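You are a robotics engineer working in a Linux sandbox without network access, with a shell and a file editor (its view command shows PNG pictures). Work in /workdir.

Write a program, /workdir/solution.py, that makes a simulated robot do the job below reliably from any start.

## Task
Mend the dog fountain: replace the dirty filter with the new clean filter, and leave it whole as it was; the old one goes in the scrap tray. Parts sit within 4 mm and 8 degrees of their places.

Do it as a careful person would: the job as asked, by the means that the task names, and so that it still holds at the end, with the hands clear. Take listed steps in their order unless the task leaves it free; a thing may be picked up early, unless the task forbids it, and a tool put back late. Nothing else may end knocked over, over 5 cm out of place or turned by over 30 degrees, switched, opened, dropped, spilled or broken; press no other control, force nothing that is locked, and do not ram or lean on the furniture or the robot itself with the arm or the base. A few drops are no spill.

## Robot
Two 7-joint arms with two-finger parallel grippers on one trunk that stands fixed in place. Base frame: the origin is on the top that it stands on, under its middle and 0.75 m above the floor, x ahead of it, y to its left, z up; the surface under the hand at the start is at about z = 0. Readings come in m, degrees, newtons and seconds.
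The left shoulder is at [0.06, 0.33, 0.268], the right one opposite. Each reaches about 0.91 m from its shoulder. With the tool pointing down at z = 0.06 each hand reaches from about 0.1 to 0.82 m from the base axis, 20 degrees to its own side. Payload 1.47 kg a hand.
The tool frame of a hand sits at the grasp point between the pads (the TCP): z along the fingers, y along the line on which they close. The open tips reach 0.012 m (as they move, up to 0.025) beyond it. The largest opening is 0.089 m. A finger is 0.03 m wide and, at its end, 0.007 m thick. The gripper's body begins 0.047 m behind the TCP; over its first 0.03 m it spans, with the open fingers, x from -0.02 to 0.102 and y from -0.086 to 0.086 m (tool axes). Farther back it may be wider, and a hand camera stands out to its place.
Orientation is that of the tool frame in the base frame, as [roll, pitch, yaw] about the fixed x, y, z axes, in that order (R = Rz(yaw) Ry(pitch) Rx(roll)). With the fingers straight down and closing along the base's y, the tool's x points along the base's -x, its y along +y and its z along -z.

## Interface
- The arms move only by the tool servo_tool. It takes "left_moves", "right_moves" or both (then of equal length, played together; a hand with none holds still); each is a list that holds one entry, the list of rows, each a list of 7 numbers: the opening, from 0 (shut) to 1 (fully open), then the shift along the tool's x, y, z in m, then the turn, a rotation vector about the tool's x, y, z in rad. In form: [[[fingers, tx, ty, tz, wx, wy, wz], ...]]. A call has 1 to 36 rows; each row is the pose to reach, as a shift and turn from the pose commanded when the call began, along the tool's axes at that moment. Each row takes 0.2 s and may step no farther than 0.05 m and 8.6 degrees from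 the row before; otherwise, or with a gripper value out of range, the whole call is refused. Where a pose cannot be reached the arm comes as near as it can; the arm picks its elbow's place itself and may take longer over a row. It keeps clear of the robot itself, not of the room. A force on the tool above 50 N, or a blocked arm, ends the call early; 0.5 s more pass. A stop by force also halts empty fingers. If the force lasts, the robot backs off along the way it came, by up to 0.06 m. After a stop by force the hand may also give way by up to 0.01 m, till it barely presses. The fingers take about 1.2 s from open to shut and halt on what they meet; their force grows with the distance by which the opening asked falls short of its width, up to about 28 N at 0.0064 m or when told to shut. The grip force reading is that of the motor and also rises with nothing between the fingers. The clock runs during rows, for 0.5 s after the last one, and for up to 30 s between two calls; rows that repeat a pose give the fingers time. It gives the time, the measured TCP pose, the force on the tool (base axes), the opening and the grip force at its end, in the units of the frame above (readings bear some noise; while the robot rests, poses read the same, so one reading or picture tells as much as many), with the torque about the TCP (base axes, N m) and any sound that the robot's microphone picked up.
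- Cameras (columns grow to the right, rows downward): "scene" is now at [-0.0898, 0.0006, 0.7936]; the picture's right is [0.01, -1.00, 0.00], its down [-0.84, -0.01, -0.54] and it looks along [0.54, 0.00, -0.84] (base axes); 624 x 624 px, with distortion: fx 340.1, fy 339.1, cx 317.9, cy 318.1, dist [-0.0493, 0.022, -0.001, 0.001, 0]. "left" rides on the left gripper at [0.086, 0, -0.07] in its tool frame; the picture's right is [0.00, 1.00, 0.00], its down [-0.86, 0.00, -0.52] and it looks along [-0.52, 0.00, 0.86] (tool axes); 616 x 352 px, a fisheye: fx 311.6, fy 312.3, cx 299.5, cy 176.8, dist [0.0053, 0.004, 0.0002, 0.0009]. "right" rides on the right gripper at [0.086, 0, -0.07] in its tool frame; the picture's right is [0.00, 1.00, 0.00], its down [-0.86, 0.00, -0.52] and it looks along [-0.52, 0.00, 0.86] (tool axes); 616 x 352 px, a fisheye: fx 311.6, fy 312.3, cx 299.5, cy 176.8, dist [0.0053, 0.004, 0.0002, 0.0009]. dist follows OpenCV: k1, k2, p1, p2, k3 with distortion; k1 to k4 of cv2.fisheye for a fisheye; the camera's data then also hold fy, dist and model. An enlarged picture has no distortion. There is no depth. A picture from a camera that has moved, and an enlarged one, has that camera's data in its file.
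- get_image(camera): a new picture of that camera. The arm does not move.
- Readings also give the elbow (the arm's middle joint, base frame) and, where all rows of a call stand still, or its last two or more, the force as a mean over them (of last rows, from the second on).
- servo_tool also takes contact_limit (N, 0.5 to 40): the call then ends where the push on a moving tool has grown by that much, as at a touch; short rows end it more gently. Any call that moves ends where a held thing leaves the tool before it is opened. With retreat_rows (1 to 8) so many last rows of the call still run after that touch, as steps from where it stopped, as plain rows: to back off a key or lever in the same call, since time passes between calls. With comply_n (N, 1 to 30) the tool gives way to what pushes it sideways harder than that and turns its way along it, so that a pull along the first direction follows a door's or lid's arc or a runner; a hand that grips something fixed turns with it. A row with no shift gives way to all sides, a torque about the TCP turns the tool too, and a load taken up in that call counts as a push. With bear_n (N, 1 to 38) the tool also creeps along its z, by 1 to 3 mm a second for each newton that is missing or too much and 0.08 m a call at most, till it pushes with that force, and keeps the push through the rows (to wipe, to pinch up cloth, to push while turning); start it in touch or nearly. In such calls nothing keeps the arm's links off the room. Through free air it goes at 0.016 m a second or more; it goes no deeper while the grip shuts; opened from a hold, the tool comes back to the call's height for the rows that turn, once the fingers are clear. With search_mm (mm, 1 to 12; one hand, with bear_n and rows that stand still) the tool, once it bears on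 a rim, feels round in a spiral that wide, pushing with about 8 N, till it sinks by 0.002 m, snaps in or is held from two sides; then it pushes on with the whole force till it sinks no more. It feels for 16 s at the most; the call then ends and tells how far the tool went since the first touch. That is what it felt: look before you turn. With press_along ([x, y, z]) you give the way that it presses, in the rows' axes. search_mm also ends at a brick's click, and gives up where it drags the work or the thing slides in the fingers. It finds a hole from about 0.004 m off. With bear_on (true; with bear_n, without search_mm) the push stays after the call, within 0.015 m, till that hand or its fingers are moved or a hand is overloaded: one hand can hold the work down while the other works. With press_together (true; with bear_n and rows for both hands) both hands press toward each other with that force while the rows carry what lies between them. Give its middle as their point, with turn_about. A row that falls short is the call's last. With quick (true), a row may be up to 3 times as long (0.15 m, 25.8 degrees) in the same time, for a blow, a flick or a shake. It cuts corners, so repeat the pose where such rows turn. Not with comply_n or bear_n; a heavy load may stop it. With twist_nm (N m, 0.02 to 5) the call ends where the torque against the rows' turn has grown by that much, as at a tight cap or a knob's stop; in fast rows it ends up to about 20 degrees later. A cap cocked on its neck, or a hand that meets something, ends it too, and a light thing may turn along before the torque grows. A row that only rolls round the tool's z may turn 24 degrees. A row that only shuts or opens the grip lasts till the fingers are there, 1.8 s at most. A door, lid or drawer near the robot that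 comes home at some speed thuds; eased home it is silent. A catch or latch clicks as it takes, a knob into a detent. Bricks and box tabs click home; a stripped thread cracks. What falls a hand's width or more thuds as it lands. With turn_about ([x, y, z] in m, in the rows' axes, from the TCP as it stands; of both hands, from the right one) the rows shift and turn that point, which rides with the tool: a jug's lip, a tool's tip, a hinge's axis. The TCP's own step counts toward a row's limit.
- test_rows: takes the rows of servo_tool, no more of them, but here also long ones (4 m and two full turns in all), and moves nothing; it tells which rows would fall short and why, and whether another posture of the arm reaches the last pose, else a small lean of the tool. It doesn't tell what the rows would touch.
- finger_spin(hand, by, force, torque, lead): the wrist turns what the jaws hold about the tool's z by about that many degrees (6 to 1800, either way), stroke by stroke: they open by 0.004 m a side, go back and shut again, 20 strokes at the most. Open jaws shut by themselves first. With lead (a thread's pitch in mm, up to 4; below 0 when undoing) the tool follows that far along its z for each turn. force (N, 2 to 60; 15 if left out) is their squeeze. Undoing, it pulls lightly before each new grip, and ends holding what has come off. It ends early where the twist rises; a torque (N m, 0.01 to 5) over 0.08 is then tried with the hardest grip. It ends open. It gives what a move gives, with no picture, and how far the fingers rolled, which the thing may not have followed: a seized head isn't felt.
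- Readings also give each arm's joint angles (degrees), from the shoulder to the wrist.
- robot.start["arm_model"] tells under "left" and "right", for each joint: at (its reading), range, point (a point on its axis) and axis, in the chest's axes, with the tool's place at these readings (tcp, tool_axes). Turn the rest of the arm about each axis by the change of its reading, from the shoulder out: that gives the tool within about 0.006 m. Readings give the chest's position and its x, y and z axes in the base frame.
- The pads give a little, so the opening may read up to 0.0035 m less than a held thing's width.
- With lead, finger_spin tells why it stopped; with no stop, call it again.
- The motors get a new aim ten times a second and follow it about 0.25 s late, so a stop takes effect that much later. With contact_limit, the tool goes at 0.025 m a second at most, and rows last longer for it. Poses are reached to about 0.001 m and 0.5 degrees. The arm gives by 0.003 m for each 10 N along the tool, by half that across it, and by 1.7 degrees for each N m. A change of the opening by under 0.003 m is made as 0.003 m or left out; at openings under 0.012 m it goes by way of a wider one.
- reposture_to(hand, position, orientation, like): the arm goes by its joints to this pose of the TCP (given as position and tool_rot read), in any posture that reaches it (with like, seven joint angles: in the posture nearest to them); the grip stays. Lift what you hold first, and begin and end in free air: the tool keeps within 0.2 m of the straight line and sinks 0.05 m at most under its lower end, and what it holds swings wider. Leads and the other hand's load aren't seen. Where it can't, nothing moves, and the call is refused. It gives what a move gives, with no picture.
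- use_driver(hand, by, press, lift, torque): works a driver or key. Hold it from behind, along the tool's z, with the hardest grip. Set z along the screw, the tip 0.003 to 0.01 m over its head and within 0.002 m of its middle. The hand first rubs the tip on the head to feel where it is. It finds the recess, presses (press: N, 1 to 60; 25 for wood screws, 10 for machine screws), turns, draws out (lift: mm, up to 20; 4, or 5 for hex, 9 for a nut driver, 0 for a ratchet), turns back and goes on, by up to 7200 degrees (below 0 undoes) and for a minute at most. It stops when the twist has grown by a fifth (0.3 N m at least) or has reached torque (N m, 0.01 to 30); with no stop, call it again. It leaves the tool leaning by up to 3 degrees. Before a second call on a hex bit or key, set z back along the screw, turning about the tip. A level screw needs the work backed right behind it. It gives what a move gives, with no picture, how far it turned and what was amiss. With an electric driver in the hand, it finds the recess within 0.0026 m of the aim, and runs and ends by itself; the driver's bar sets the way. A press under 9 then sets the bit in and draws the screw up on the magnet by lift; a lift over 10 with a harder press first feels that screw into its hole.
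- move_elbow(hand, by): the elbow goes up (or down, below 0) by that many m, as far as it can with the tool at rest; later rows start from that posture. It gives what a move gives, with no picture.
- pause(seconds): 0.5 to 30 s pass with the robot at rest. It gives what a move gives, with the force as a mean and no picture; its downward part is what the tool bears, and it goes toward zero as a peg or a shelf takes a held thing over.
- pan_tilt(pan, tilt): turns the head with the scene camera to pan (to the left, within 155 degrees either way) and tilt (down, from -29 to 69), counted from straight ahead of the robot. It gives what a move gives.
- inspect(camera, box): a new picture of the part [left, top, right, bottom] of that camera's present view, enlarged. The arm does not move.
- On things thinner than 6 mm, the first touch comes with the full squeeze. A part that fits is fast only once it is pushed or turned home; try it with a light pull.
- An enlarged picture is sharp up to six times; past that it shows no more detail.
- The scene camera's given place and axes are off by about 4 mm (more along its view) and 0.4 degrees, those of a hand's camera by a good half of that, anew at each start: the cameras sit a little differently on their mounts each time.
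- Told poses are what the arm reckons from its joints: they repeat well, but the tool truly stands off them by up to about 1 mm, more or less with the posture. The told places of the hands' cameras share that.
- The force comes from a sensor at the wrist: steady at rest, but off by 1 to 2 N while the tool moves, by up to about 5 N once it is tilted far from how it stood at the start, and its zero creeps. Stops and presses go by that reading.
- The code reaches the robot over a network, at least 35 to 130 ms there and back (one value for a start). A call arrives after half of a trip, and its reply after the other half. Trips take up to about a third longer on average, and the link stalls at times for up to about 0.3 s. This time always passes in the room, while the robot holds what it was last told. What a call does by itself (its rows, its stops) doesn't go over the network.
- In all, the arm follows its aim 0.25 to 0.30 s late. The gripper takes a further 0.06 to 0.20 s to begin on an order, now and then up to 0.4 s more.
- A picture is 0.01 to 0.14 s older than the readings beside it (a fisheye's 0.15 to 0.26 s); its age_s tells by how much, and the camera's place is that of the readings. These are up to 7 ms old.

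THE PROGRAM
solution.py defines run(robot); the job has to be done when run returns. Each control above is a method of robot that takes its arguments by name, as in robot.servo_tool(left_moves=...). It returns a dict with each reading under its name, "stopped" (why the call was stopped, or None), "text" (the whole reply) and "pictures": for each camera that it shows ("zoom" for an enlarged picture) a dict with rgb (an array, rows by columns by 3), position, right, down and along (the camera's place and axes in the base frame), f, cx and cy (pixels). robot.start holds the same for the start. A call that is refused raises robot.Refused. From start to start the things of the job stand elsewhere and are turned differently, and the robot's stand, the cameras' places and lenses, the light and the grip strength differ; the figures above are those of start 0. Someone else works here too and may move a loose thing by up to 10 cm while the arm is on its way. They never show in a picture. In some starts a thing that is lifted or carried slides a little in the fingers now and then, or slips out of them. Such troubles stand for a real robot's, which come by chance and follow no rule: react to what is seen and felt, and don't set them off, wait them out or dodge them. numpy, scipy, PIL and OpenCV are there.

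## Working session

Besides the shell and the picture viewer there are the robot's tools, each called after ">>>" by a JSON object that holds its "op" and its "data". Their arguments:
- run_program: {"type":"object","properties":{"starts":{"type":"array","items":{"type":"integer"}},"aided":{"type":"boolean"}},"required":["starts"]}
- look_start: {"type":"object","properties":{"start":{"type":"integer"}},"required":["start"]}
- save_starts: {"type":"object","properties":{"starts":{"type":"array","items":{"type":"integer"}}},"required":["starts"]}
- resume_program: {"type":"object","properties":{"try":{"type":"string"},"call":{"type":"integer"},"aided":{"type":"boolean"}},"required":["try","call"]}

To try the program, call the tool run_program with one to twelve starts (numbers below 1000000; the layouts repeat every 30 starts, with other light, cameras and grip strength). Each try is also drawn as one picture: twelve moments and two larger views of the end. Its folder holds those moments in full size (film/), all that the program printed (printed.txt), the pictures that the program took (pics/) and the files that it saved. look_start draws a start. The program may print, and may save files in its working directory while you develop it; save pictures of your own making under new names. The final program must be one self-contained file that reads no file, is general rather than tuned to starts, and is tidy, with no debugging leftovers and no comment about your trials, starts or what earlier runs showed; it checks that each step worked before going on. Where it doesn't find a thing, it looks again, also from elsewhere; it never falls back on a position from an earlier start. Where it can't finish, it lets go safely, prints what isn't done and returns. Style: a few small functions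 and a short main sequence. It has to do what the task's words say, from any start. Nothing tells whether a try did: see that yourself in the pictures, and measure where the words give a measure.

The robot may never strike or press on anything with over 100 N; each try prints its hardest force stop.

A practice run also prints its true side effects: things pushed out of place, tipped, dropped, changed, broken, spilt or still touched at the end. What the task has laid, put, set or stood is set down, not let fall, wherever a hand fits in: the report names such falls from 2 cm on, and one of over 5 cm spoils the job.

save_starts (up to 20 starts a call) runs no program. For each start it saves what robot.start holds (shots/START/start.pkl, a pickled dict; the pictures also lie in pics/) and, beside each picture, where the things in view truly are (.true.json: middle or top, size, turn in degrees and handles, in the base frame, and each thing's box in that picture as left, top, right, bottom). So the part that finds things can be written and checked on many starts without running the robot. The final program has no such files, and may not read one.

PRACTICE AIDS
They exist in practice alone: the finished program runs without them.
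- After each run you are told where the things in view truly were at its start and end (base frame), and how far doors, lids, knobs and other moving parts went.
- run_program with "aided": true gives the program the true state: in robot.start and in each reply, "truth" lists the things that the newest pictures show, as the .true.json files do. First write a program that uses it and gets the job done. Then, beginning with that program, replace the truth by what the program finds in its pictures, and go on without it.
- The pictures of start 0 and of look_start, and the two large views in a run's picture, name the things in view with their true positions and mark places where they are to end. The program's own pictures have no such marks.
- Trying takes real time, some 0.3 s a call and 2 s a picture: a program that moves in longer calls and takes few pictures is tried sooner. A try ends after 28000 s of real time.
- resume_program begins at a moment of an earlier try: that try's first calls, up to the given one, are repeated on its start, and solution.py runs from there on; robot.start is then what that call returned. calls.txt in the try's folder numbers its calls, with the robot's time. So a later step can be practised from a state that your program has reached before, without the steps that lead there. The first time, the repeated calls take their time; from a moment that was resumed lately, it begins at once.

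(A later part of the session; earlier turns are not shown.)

View /workdir/pics/v.png

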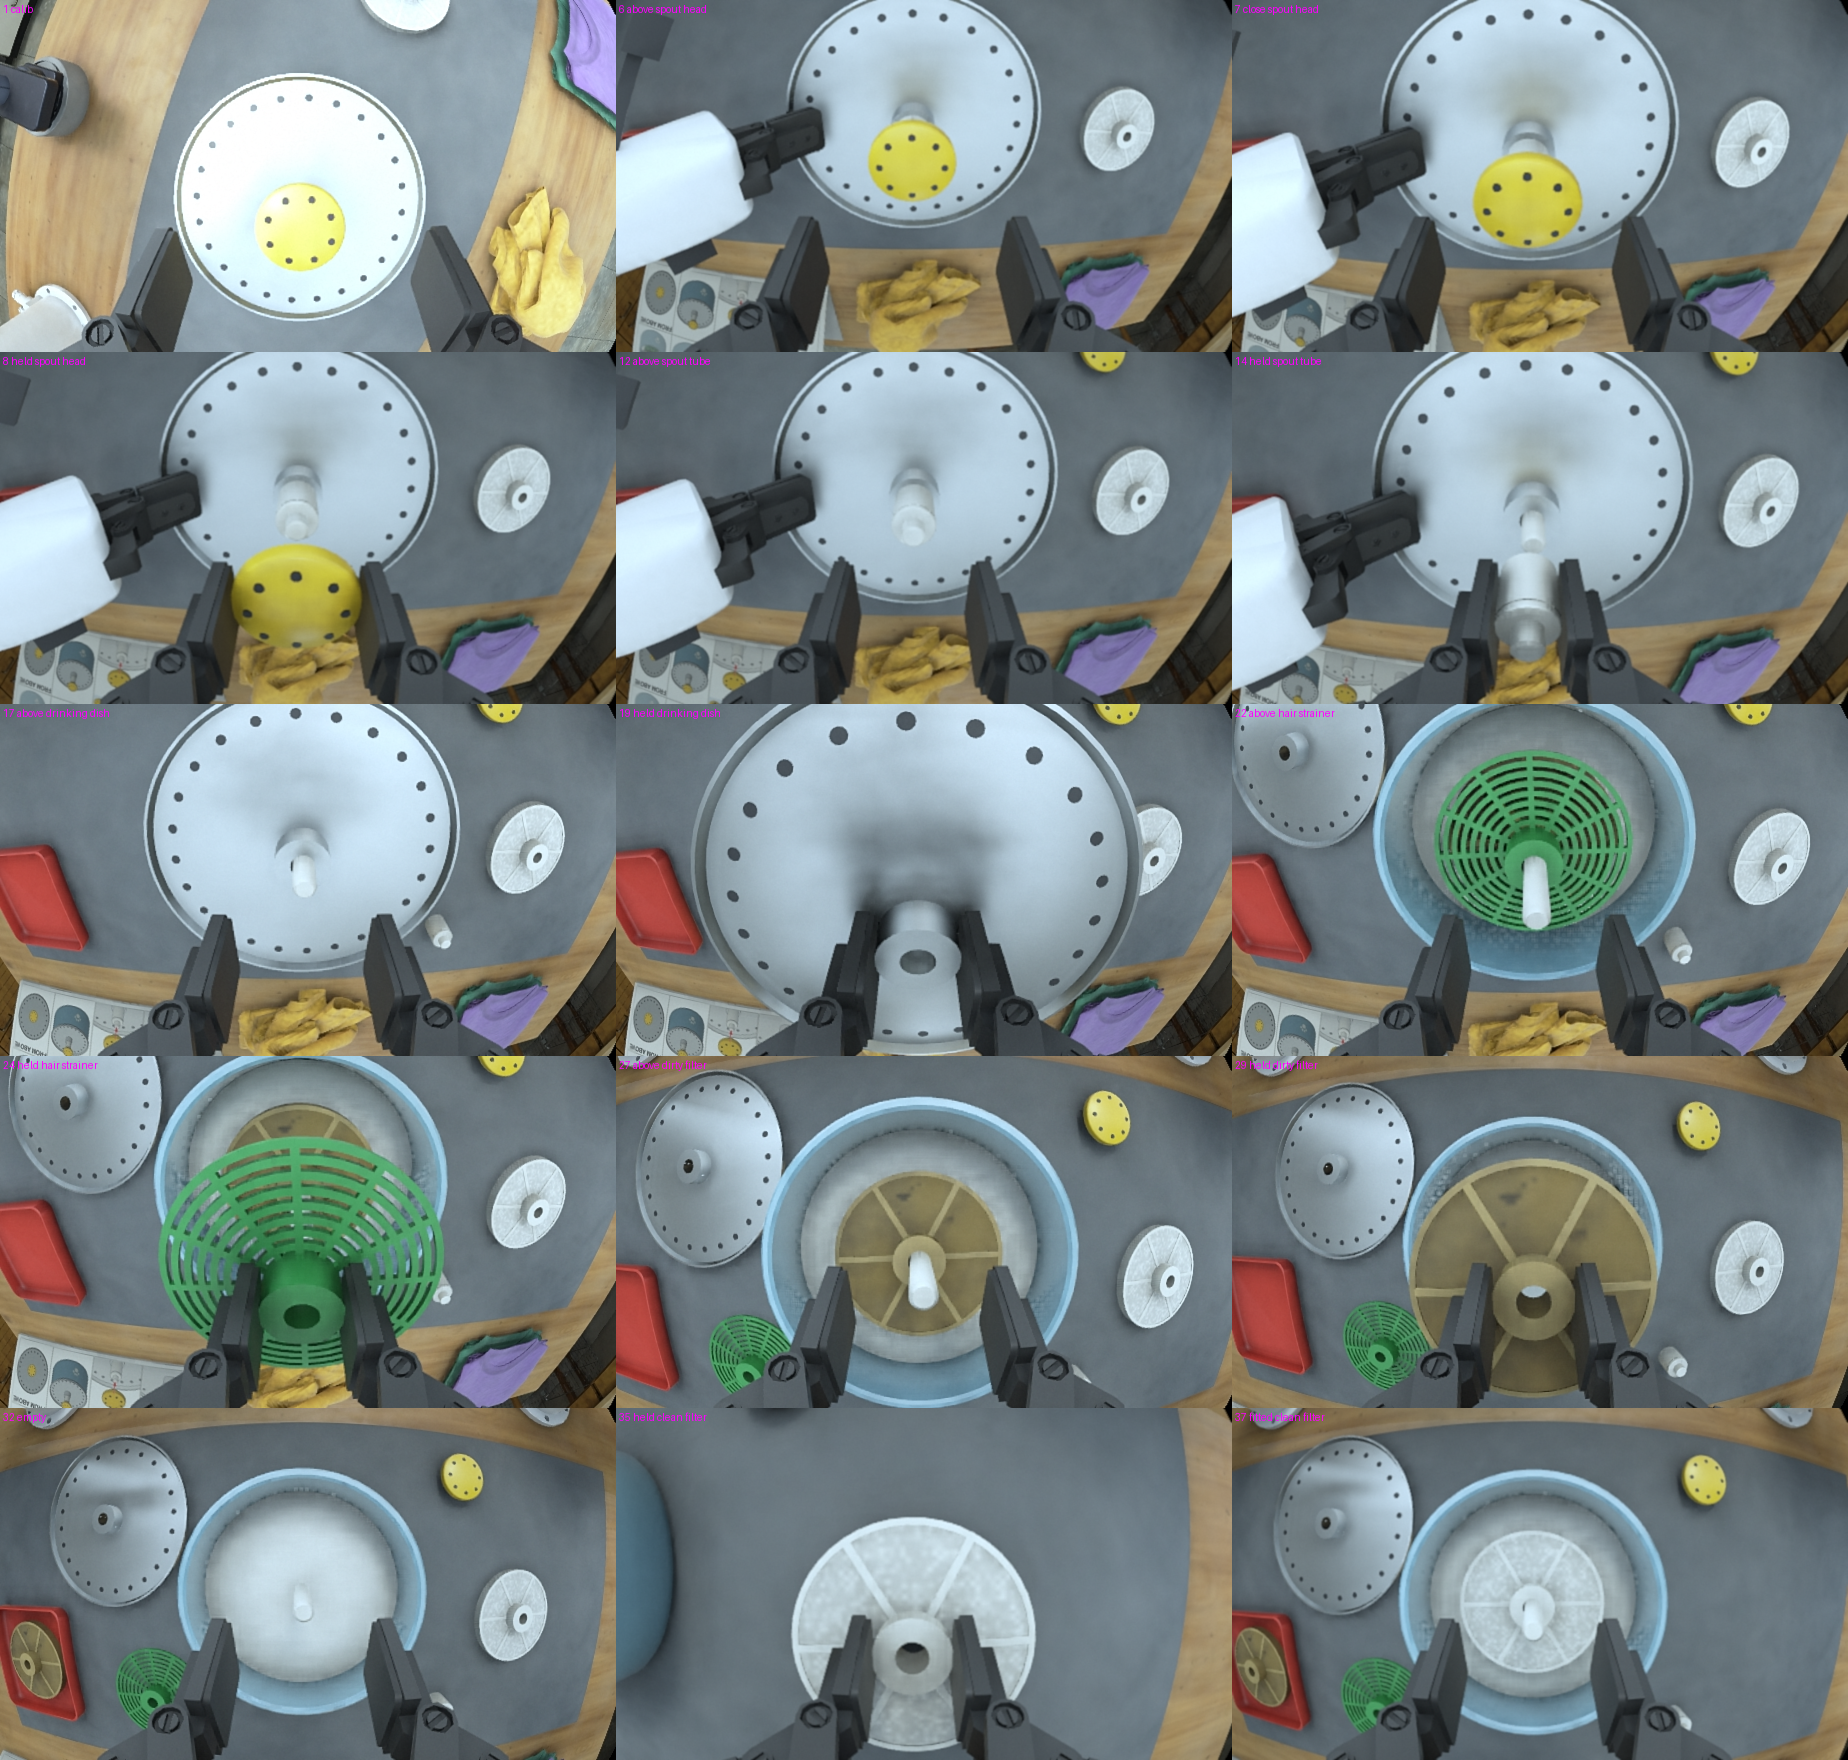

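```bash
cd /workdir && for s in 6 11 18; do echo "## $s"; grep -E "DRIVE|=====|touch|pressed" runs/014_start$s/printed.txt | cut -c1-420 | head -14; done
```

```text
## 6
===== B (0, 0)
  DRIVE 1 0.0:0/0/0 0.0:1/-1/-2 0.1:1/-1/-6 0.1:2/-2/-8 0.1:0/-2/-11 0.1:-1/1/-13 0.1:0/0/-15 0.9:1/0/-17 2.2:1/-1/-17 2.6:1/-1/-18 9.6:0/0/1['pop']
touch dish [335.39  -1.06 102.2 ] 0.66 tilt [-0.4   0.95 -0.14] 0.79 head-dish [-0.41  0.41 59.84] [([0.337, 0.0, 0.175], 0), ([0.336, 0.0, 0.144], 0)]
  DRIVE -1 0.0:0/0/2 -0.4:0/1/4
  DRIVE -1 0.1:0/0/2 0.1:0/1/5 -0.6:-1/0/5 -1.0:0/0/6 -1.3:-2/1/8 -1.6:-1/1/9 -1.7:-1/1/10 -1.9:-1/2/11 -3.2:-2/1/12 -3.3:-1/2/12 -3.4:0/1/15 -3.4:0/1/14 -3.7:0/2/16 -3.9:-1/2/18 -4.0:-2/2/20 -4.2:-1/2/21 -4.4:-1/2/23 -4.7:-1/1/23 -4.8:-2/2/25 -5.0:-2/2/26 -5.2:-1/1/28 -5.4:-1/1/29 -9.0:0/-1/24['snap'] -9.1:0/1/26 -9.1:0/0/28 -9.2:-1/1/30 -9.2:0/1/31 -9.2:0/2/33
pressed dish [335.28  -1.08 102.05] 0.81 tilt [-0.76  0.56 -0.11] 0.83 head-dish [-0.62  0.37 51.29] [([0.336, 0.0, 0.166], 0), ([0.337, 0.0, 0.144], 0)]
===== A (0, 0)
  DRIVE 1 0.0:0/0/1 0.2:1/-1/-2 0.2:1/-1/-5 0.2:2/-2/-8 0.2:0/-2/-10 0.2:-1/0/-13 0.2:0/0/-16 0.7:1/0/-17 1.6:1/0/-17 3.4:1/0/-17 3.7:1/0/-18 11.1:0/0/0['pop']
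touch dish [335.74  -1.02 102.15] 0.66 tilt [-0.45  1.24 -0.04] 0.75 head-dish [-0.66  0.05 60.37] [([0.337, -0.001, 0.175], 0), ([0.337, 0.0, 0.144], 0)]
  DRIVE -1 -0.2:0/0/2 -0.6:-1/1/5 -0.6:-1/2/7 -1.2:1/1/6 -1.5:0/0/8 -1.8:0/0/9 -1.9:0/1/10 -2.3:-1/1/11 -3.5:-2/2/12 -3.6:-1/2/12 -3.6:-2/1/14 -3.8:-2/1/16 -4.0:-1/2/17 -4.2:-1/2/19 -4.4:-2/1/21 -4.5:0/1/20 -4.5:0/2/22 -4.8:-1/2/24 -5.0:-2/2/25
  DRIVE -1 0.0:0/-1/2 0.0:-1/0/5 0.0:-2/2/7 0.0:-2/3/9 -0.1:-1/1/10 -0.1:-2/1/12 -0.1:-2/2/14 -0.1:-1/0/15 -0.1:-1/1/17 -0.1:-2/2/19 -0.1:0/2/20 -0.1:-1/1/21 -0.1:-2/2/23 -0.2:-2/2/25 -0.3:-1/2/26 -0.4:-1/1/26 -0.5:-1/1/28 -0.9:-2/2/30 -4.6:2/-1/23['snap'] -4.6:0/1/26 -4.7:-1/2/28 -4.7:-2/1/30 -4.7:-1/1/31 -4.8:-1/1/33
pressed dish [335.61  -0.41 102.13] 0.81 tilt [-0.18  0.83  0.16] 0.83 head-dish [-0.7  -0.29 51.35] [([0.337, 0.0, 0.166], 0), ([0.337, 0.0, 0.144], 0)]
===== B (1.0, 0.6)
  DRIVE 1 0.0:1/-1/0 0.0:2/-2/-2 0.1:-1/2/-4 0.1:1/-1/-9 0.1:0/-2/-11 0.1:0/0/-13 0.2:1/0/-15 0.3:1/0/-15 1.8:2/0/-17 3.4:1/0/-17 3.5:-1/0/-17 10.5:0/0/0['pop']
## 11
===== B (0, 0)
  DRIVE 1 0.0:0/-1/0 0.2:1/-1/-3 0.2:-1/0/-7 0.2:0/-1/-9 0.2:1/-2/-12 0.7:0/0/-12 2.1:1/0/-15 2.5:0/0/-15 14.2:0/-1/2['pop']
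touch dish [340.29   1.3   98.28] 0.64 tilt [0.22 0.21 0.13] 0.79 head-dish [-0.49  0.02 59.27] [([0.337, 0.0, 0.174], 0), ([0.336, 0.0, 0.144], 0)]
  DRIVE -1 0.0:0/1/2 -0.4:-1/1/4 -0.5:0/0/4 -1.1:0/0/4
  DRIVE -1 0.0:0/0/3 -0.1:-1/1/4 -0.4:-1/0/5 -0.7:-1/1/6 -0.9:0/0/7 -1.7:0/0/7 -2.0:-2/0/8 -2.3:-1/1/10 -2.5:-1/1/12 -2.6:-1/0/12 -2.8:-2/0/13 -3.2:-2/1/15 -3.4:-1/2/16 -3.9:-1/2/18 -4.0:-2/1/18 -4.2:-2/2/19 -4.4:-1/2/21 -7.7:2/-1/16['snap'] -7.7:1/0/17 -7.7:1/1/19 -7.8:-2/2/21 -7.8:0/0/22 -7.8:-1/1/24 -7.8:-2/2/26 -7.8:-2/2/28 -7.8:-1/1/28 -7.8:-1/2/30 -7.9:-2/2/32 -7.9:-2/1/33
pressed dish [340.72   1.46  98.08] 0.83 tilt [-0.46  0.06 -0.03] 0.85 head-dish [-1.23 -0.01 51.32] [([0.336, 0.0, 0.166], 1), ([0.336, 0.0, 0.144], 0)]
===== A (0, 0)
  DRIVE 1 0.0:0/1/-2 0.1:1/0/-6 0.1:2/-2/-9 0.1:-1/1/-10 0.9:1/1/-12 1.5:-1/-1/-12 2.2:0/0/-14 2.5:0/1/-15 11.5:0/0/0['pop']
touch dish [340.53   1.16  98.  ] 0.66 tilt [-0.26  0.14  0.2 ] 0.79 head-dish [-0.75 -0.75 60.43] [([0.337, -0.001, 0.175], 1), ([0.336, 0.0, 0.144], 0)]
  DRIVE -1 0.0:-1/0/3 0.0:-1/1/5 -0.1:0/0/5 -0.2:-2/2/8 -0.2:-1/1/9 -0.2:-2/2/11 -0.2:-2/1/12 -0.2:0/1/13 -0.2:-1/2/15 -0.3:-1/1/16 -0.4:-1/1/16 -4.8:1/0/11 -4.8:0/1/13 -4.9:0/0/14 -5.3:-1/2/16 -5.5:-2/2/18 -5.8:-1/2/19 -5.9:0/0/19 -6.0:0/0/20 -9.4:1/-2/16['snap'] -9.4:1/1/17 -9.5:-2/2/21 -9.5:-1/0/21 -9.5:-1/1/22 -9.5:-2/2/24
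  DRIVE -1 -0.1:0/0/3 -0.1:-1/0/4 -0.1:1/0/5 -0.2:-2/2/8 -0.2:0/1/9 -0.2:-1/2/11 -0.2:-1/1/12 -0.2:-2/1/14 -0.3:-2/2/15 -0.3:-1/0/14 -0.3:-2/2/18 -0.3:-2/2/18 -0.3:-2/2/20 -0.4:0/1/20 -0.4:-1/1/22 -0.4:-1/2/24 -0.4:-2/3/26 -0.4:-2/1/27 -0.4:-1/2/28 -0.4:-1/0/29 -0.4:-1/1/31 -0.4:-2/1/33
pressed dish [340.41   1.2   98.08] 0.82 tilt [-0.49  0.34  0.22] 0.85 head-dish [-1.22 -0.04 51.16] [([0.336, 0.0, 0.166], 1), ([0.336, 0.0, 0.144], 0)]
===== B (1.0, 0.6)
  DRIVE 1 0.0:0/0/0 0.0:0/-1/-2 0.0:1/-2/-5 0.0:1/-2/-8 0.0:1/1/-11 0.0:-1/1/-12 0.5:1/0/-15 1.5:-1/-2/-14 2.3:1/0/-15 3.0:-1/0/-15 9.4:0/0/0['pop']
## 18
===== B (0, 0)
  DRIVE 1 0.0:2/-2/-3 0.0:-1/-2/-6 0.1:0/1/-6 0.6:1/0/-11 0.9:-1/1/-11 1.8:1/-1/-13 3.1:1/1/-14 8.6:-4/2/-3['pop']
touch dish [333.61  99.85 104.46] 0.64 tilt [ 0.19 -0.03 -0.25] 0.83 head-dish [-1.52 -0.66 60.31] [([0.335, 0.1, 0.175], 0), ([0.336, 0.1, 0.144], 0)]
  DRIVE -1 -0.1:0/0/2 -0.3:0/0/4
  DRIVE -1 -0.9:0/0/0 -1.3:0/0/1 -1.3:0/0/3 -1.7:0/0/4 -2.3:-1/0/5 -2.7:-1/0/6 -2.9:0/1/7 -3.1:0/0/7 -3.5:0/1/9 -3.9:-1/1/10 -4.4:-2/1/12 -4.5:-2/0/13 -5.1:-2/2/14 -5.1:-1/1/14 -6.7:0/1/13 -7.7:0/1/13['snap'] -8.7:0/1/13 -8.8:-1/1/16 -8.8:-1/0/18 -8.8:-2/0/20 -8.8:0/2/21 -8.8:-1/2/23 -8.8:-1/1/24 -8.8:-2/1/26 -8.8:-2/2/28 -8.8:-1/3/30 -8.8:-1/1/31 -8.9:-2/2/33
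pressed dish [333.62  99.85 104.61] 0.78 tilt [-0.29 -0.48  0.04] 0.92 head-dish [-0.55 -0.35 51.23] [([0.336, 0.1, 0.166], 1), ([0.336, 0.1, 0.144], 0)]
===== A (0, 0)
  DRIVE 1 0.0:0/0/0 0.0:1/-1/-3 0.1:1/-1/-6 0.1:2/-2/-8 -0.1:-1/0/-11 -0.1:-2/1/-13 1.9:1/-1/-13 2.0:-1/0/-14 8.7:-2/2/-2['pop']
touch dish [333.56  99.67 104.68] 0.65 tilt [-0.17 -0.11 -0.04] 0.79 head-dish [-1.39 -0.77 60.06] [([0.335, 0.1, 0.175], 1), ([0.336, 0.1, 0.144], 0)]
  DRIVE -1 0.0:0/0/2 0.0:-1/1/5 -0.1:-2/2/7 -2.3:0/0/4 -2.4:1/1/4 -3.1:0/1/5 -3.4:0/0/7 -3.4:0/0/7 -3.7:0/1/9 -4.2:-1/2/11 -4.5:-1/2/12 -4.8:-1/0/13 -5.3:-2/1/14 -5.4:0/2/15 -6.9:1/-1/12 -8.4:0/1/13['snap'] -9.1:0/-1/14 -9.1:-1/2/16 -9.2:-2/1/18 -9.2:-2/2/20 -9.2:-3/2/22 -9.2:-1/1/23 -9.2:-2/2/25
  DRIVE -1 0.0:0/-2/2 -0.1:-1/0/5 -0.1:0/1/7 -0.1:-2/1/9 -0.1:-1/0/10 -0.2:-1/1/12 -0.2:-2/2/14 -0.2:-3/3/16 -0.2:-1/1/17 -0.2:-1/2/19 -0.3:-1/1/20 -0.3:-2/1/23 -0.3:-1/2/24 -0.3:-1/1/25 -0.3:-1/1/27 -0.3:-2/2/29 -0.3:-2/2/29 -0.3:-1/1/32
pressed dish [333.8   99.72 104.49] 0.81 tilt [-0.13  0.13 -0.04] 0.9 head-dish [-0.64 -0.41 51.17] [([0.336, 0.1, 0.166], 0), ([0.336, 0.1, 0.144], 0)]
===== B (1.0, 0.6)
  DRIVE 1 0.0:2/-2/-3 0.0:2/-2/-6 0.0:2/1/-8 0.2:-1/1/-10 1.7:-1/-2/-11 2.0:1/0/-14 3.1:-1/1/-14 8.4:-3/4/-3['pop']
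```

```bash
cd /workdir && grep -E -A7 "held spout tube" runs/012_start7/printed.txt | cut -c1-230 | tail -32; head -5 runs/012_start7/calls.txt | cut -c1-400; for d in runs/012_start*; do tail -1 $d/calls.txt | cut -c1-60; done
```

```text
   held spout tube spout tube ([0.337, 0.0, 0.187], -90.0, 0, [0.167, 0.207]) rel [  1.  -0. -14.]
82.7 l [0.3347, 0.2111, 0.1991] [-179.7, -0.1, -179.9] F [0.3, -0.4, -0.1] w 0.0241 gf 28.1  
84.6 l [0.3347, 0.2096, 0.0515] [-179.7, -0.1, -179.9] F [0.3, -0.1, -0.2] w 0.0241 gf 27.6  
   held spout tube spout tube ([0.335, 0.21, 0.038], -90.0, 0, [0.018, 0.058]) rel [  0.   0. -13.]
86.9 l [0.3354, 0.2084, 0.0396] [-179.7, -0.1, -179.9] F [-0.1, -0.2, 0.5] w 0.0241 gf 28.0 stopped in row 8 (left hand): the force on the tool changed by as much 
   left spout tube spout tube ([0.336, 0.208, 0.026], -90.0, 0, [0.006, 0.046]) rel [  1.  -1. -84.]
93.8 r [0.337, -0.0977, 0.1679] [134.9, 0.3, 179.8] F [0.5, 0.1, -0.4] w 0.0 gf 22.3  
   above drinking dish drinking dish ([0.337, 0.0, 0.114], -90.0, 0, [0.104, 0.124]) rel [  2.  -1. -90.]
   close drinking dish drinking dish ([0.337, 0.0, 0.114], -90.0, 0, [0.104, 0.124]) rel [ -1.   1. -52.]
107.2 r [0.3378, -0.0005, 0.1357] [179.7, 0.0, 179.9] F [-0.1, 0.0, 0.7] w 0.032 gf 28.0  
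109.2 r [0.3377, -0.0005, 0.2004] [179.7, 0.0, 179.8] F [0.1, 0.1, -1.2] w 0.032 gf 27.6  
1 2.2 s servo_tool
2 4.4 s servo_tool
3 4.5 s get_image
4 7.3 s servo_tool
5 7.5 s get_image
153 188.0 s get_image
184 225.3 s servo_tool
243 301.7 s servo_tool
155 198.2 s get_image
238 295.3 s servo_tool
183 236.8 s servo_tool
184 227.3 s servo_tool
156 192.4 s get_image
190 230.0 s get_image
184 233.4 s get_image
156 194.2 s get_image
186 236.3 s servo_tool
```

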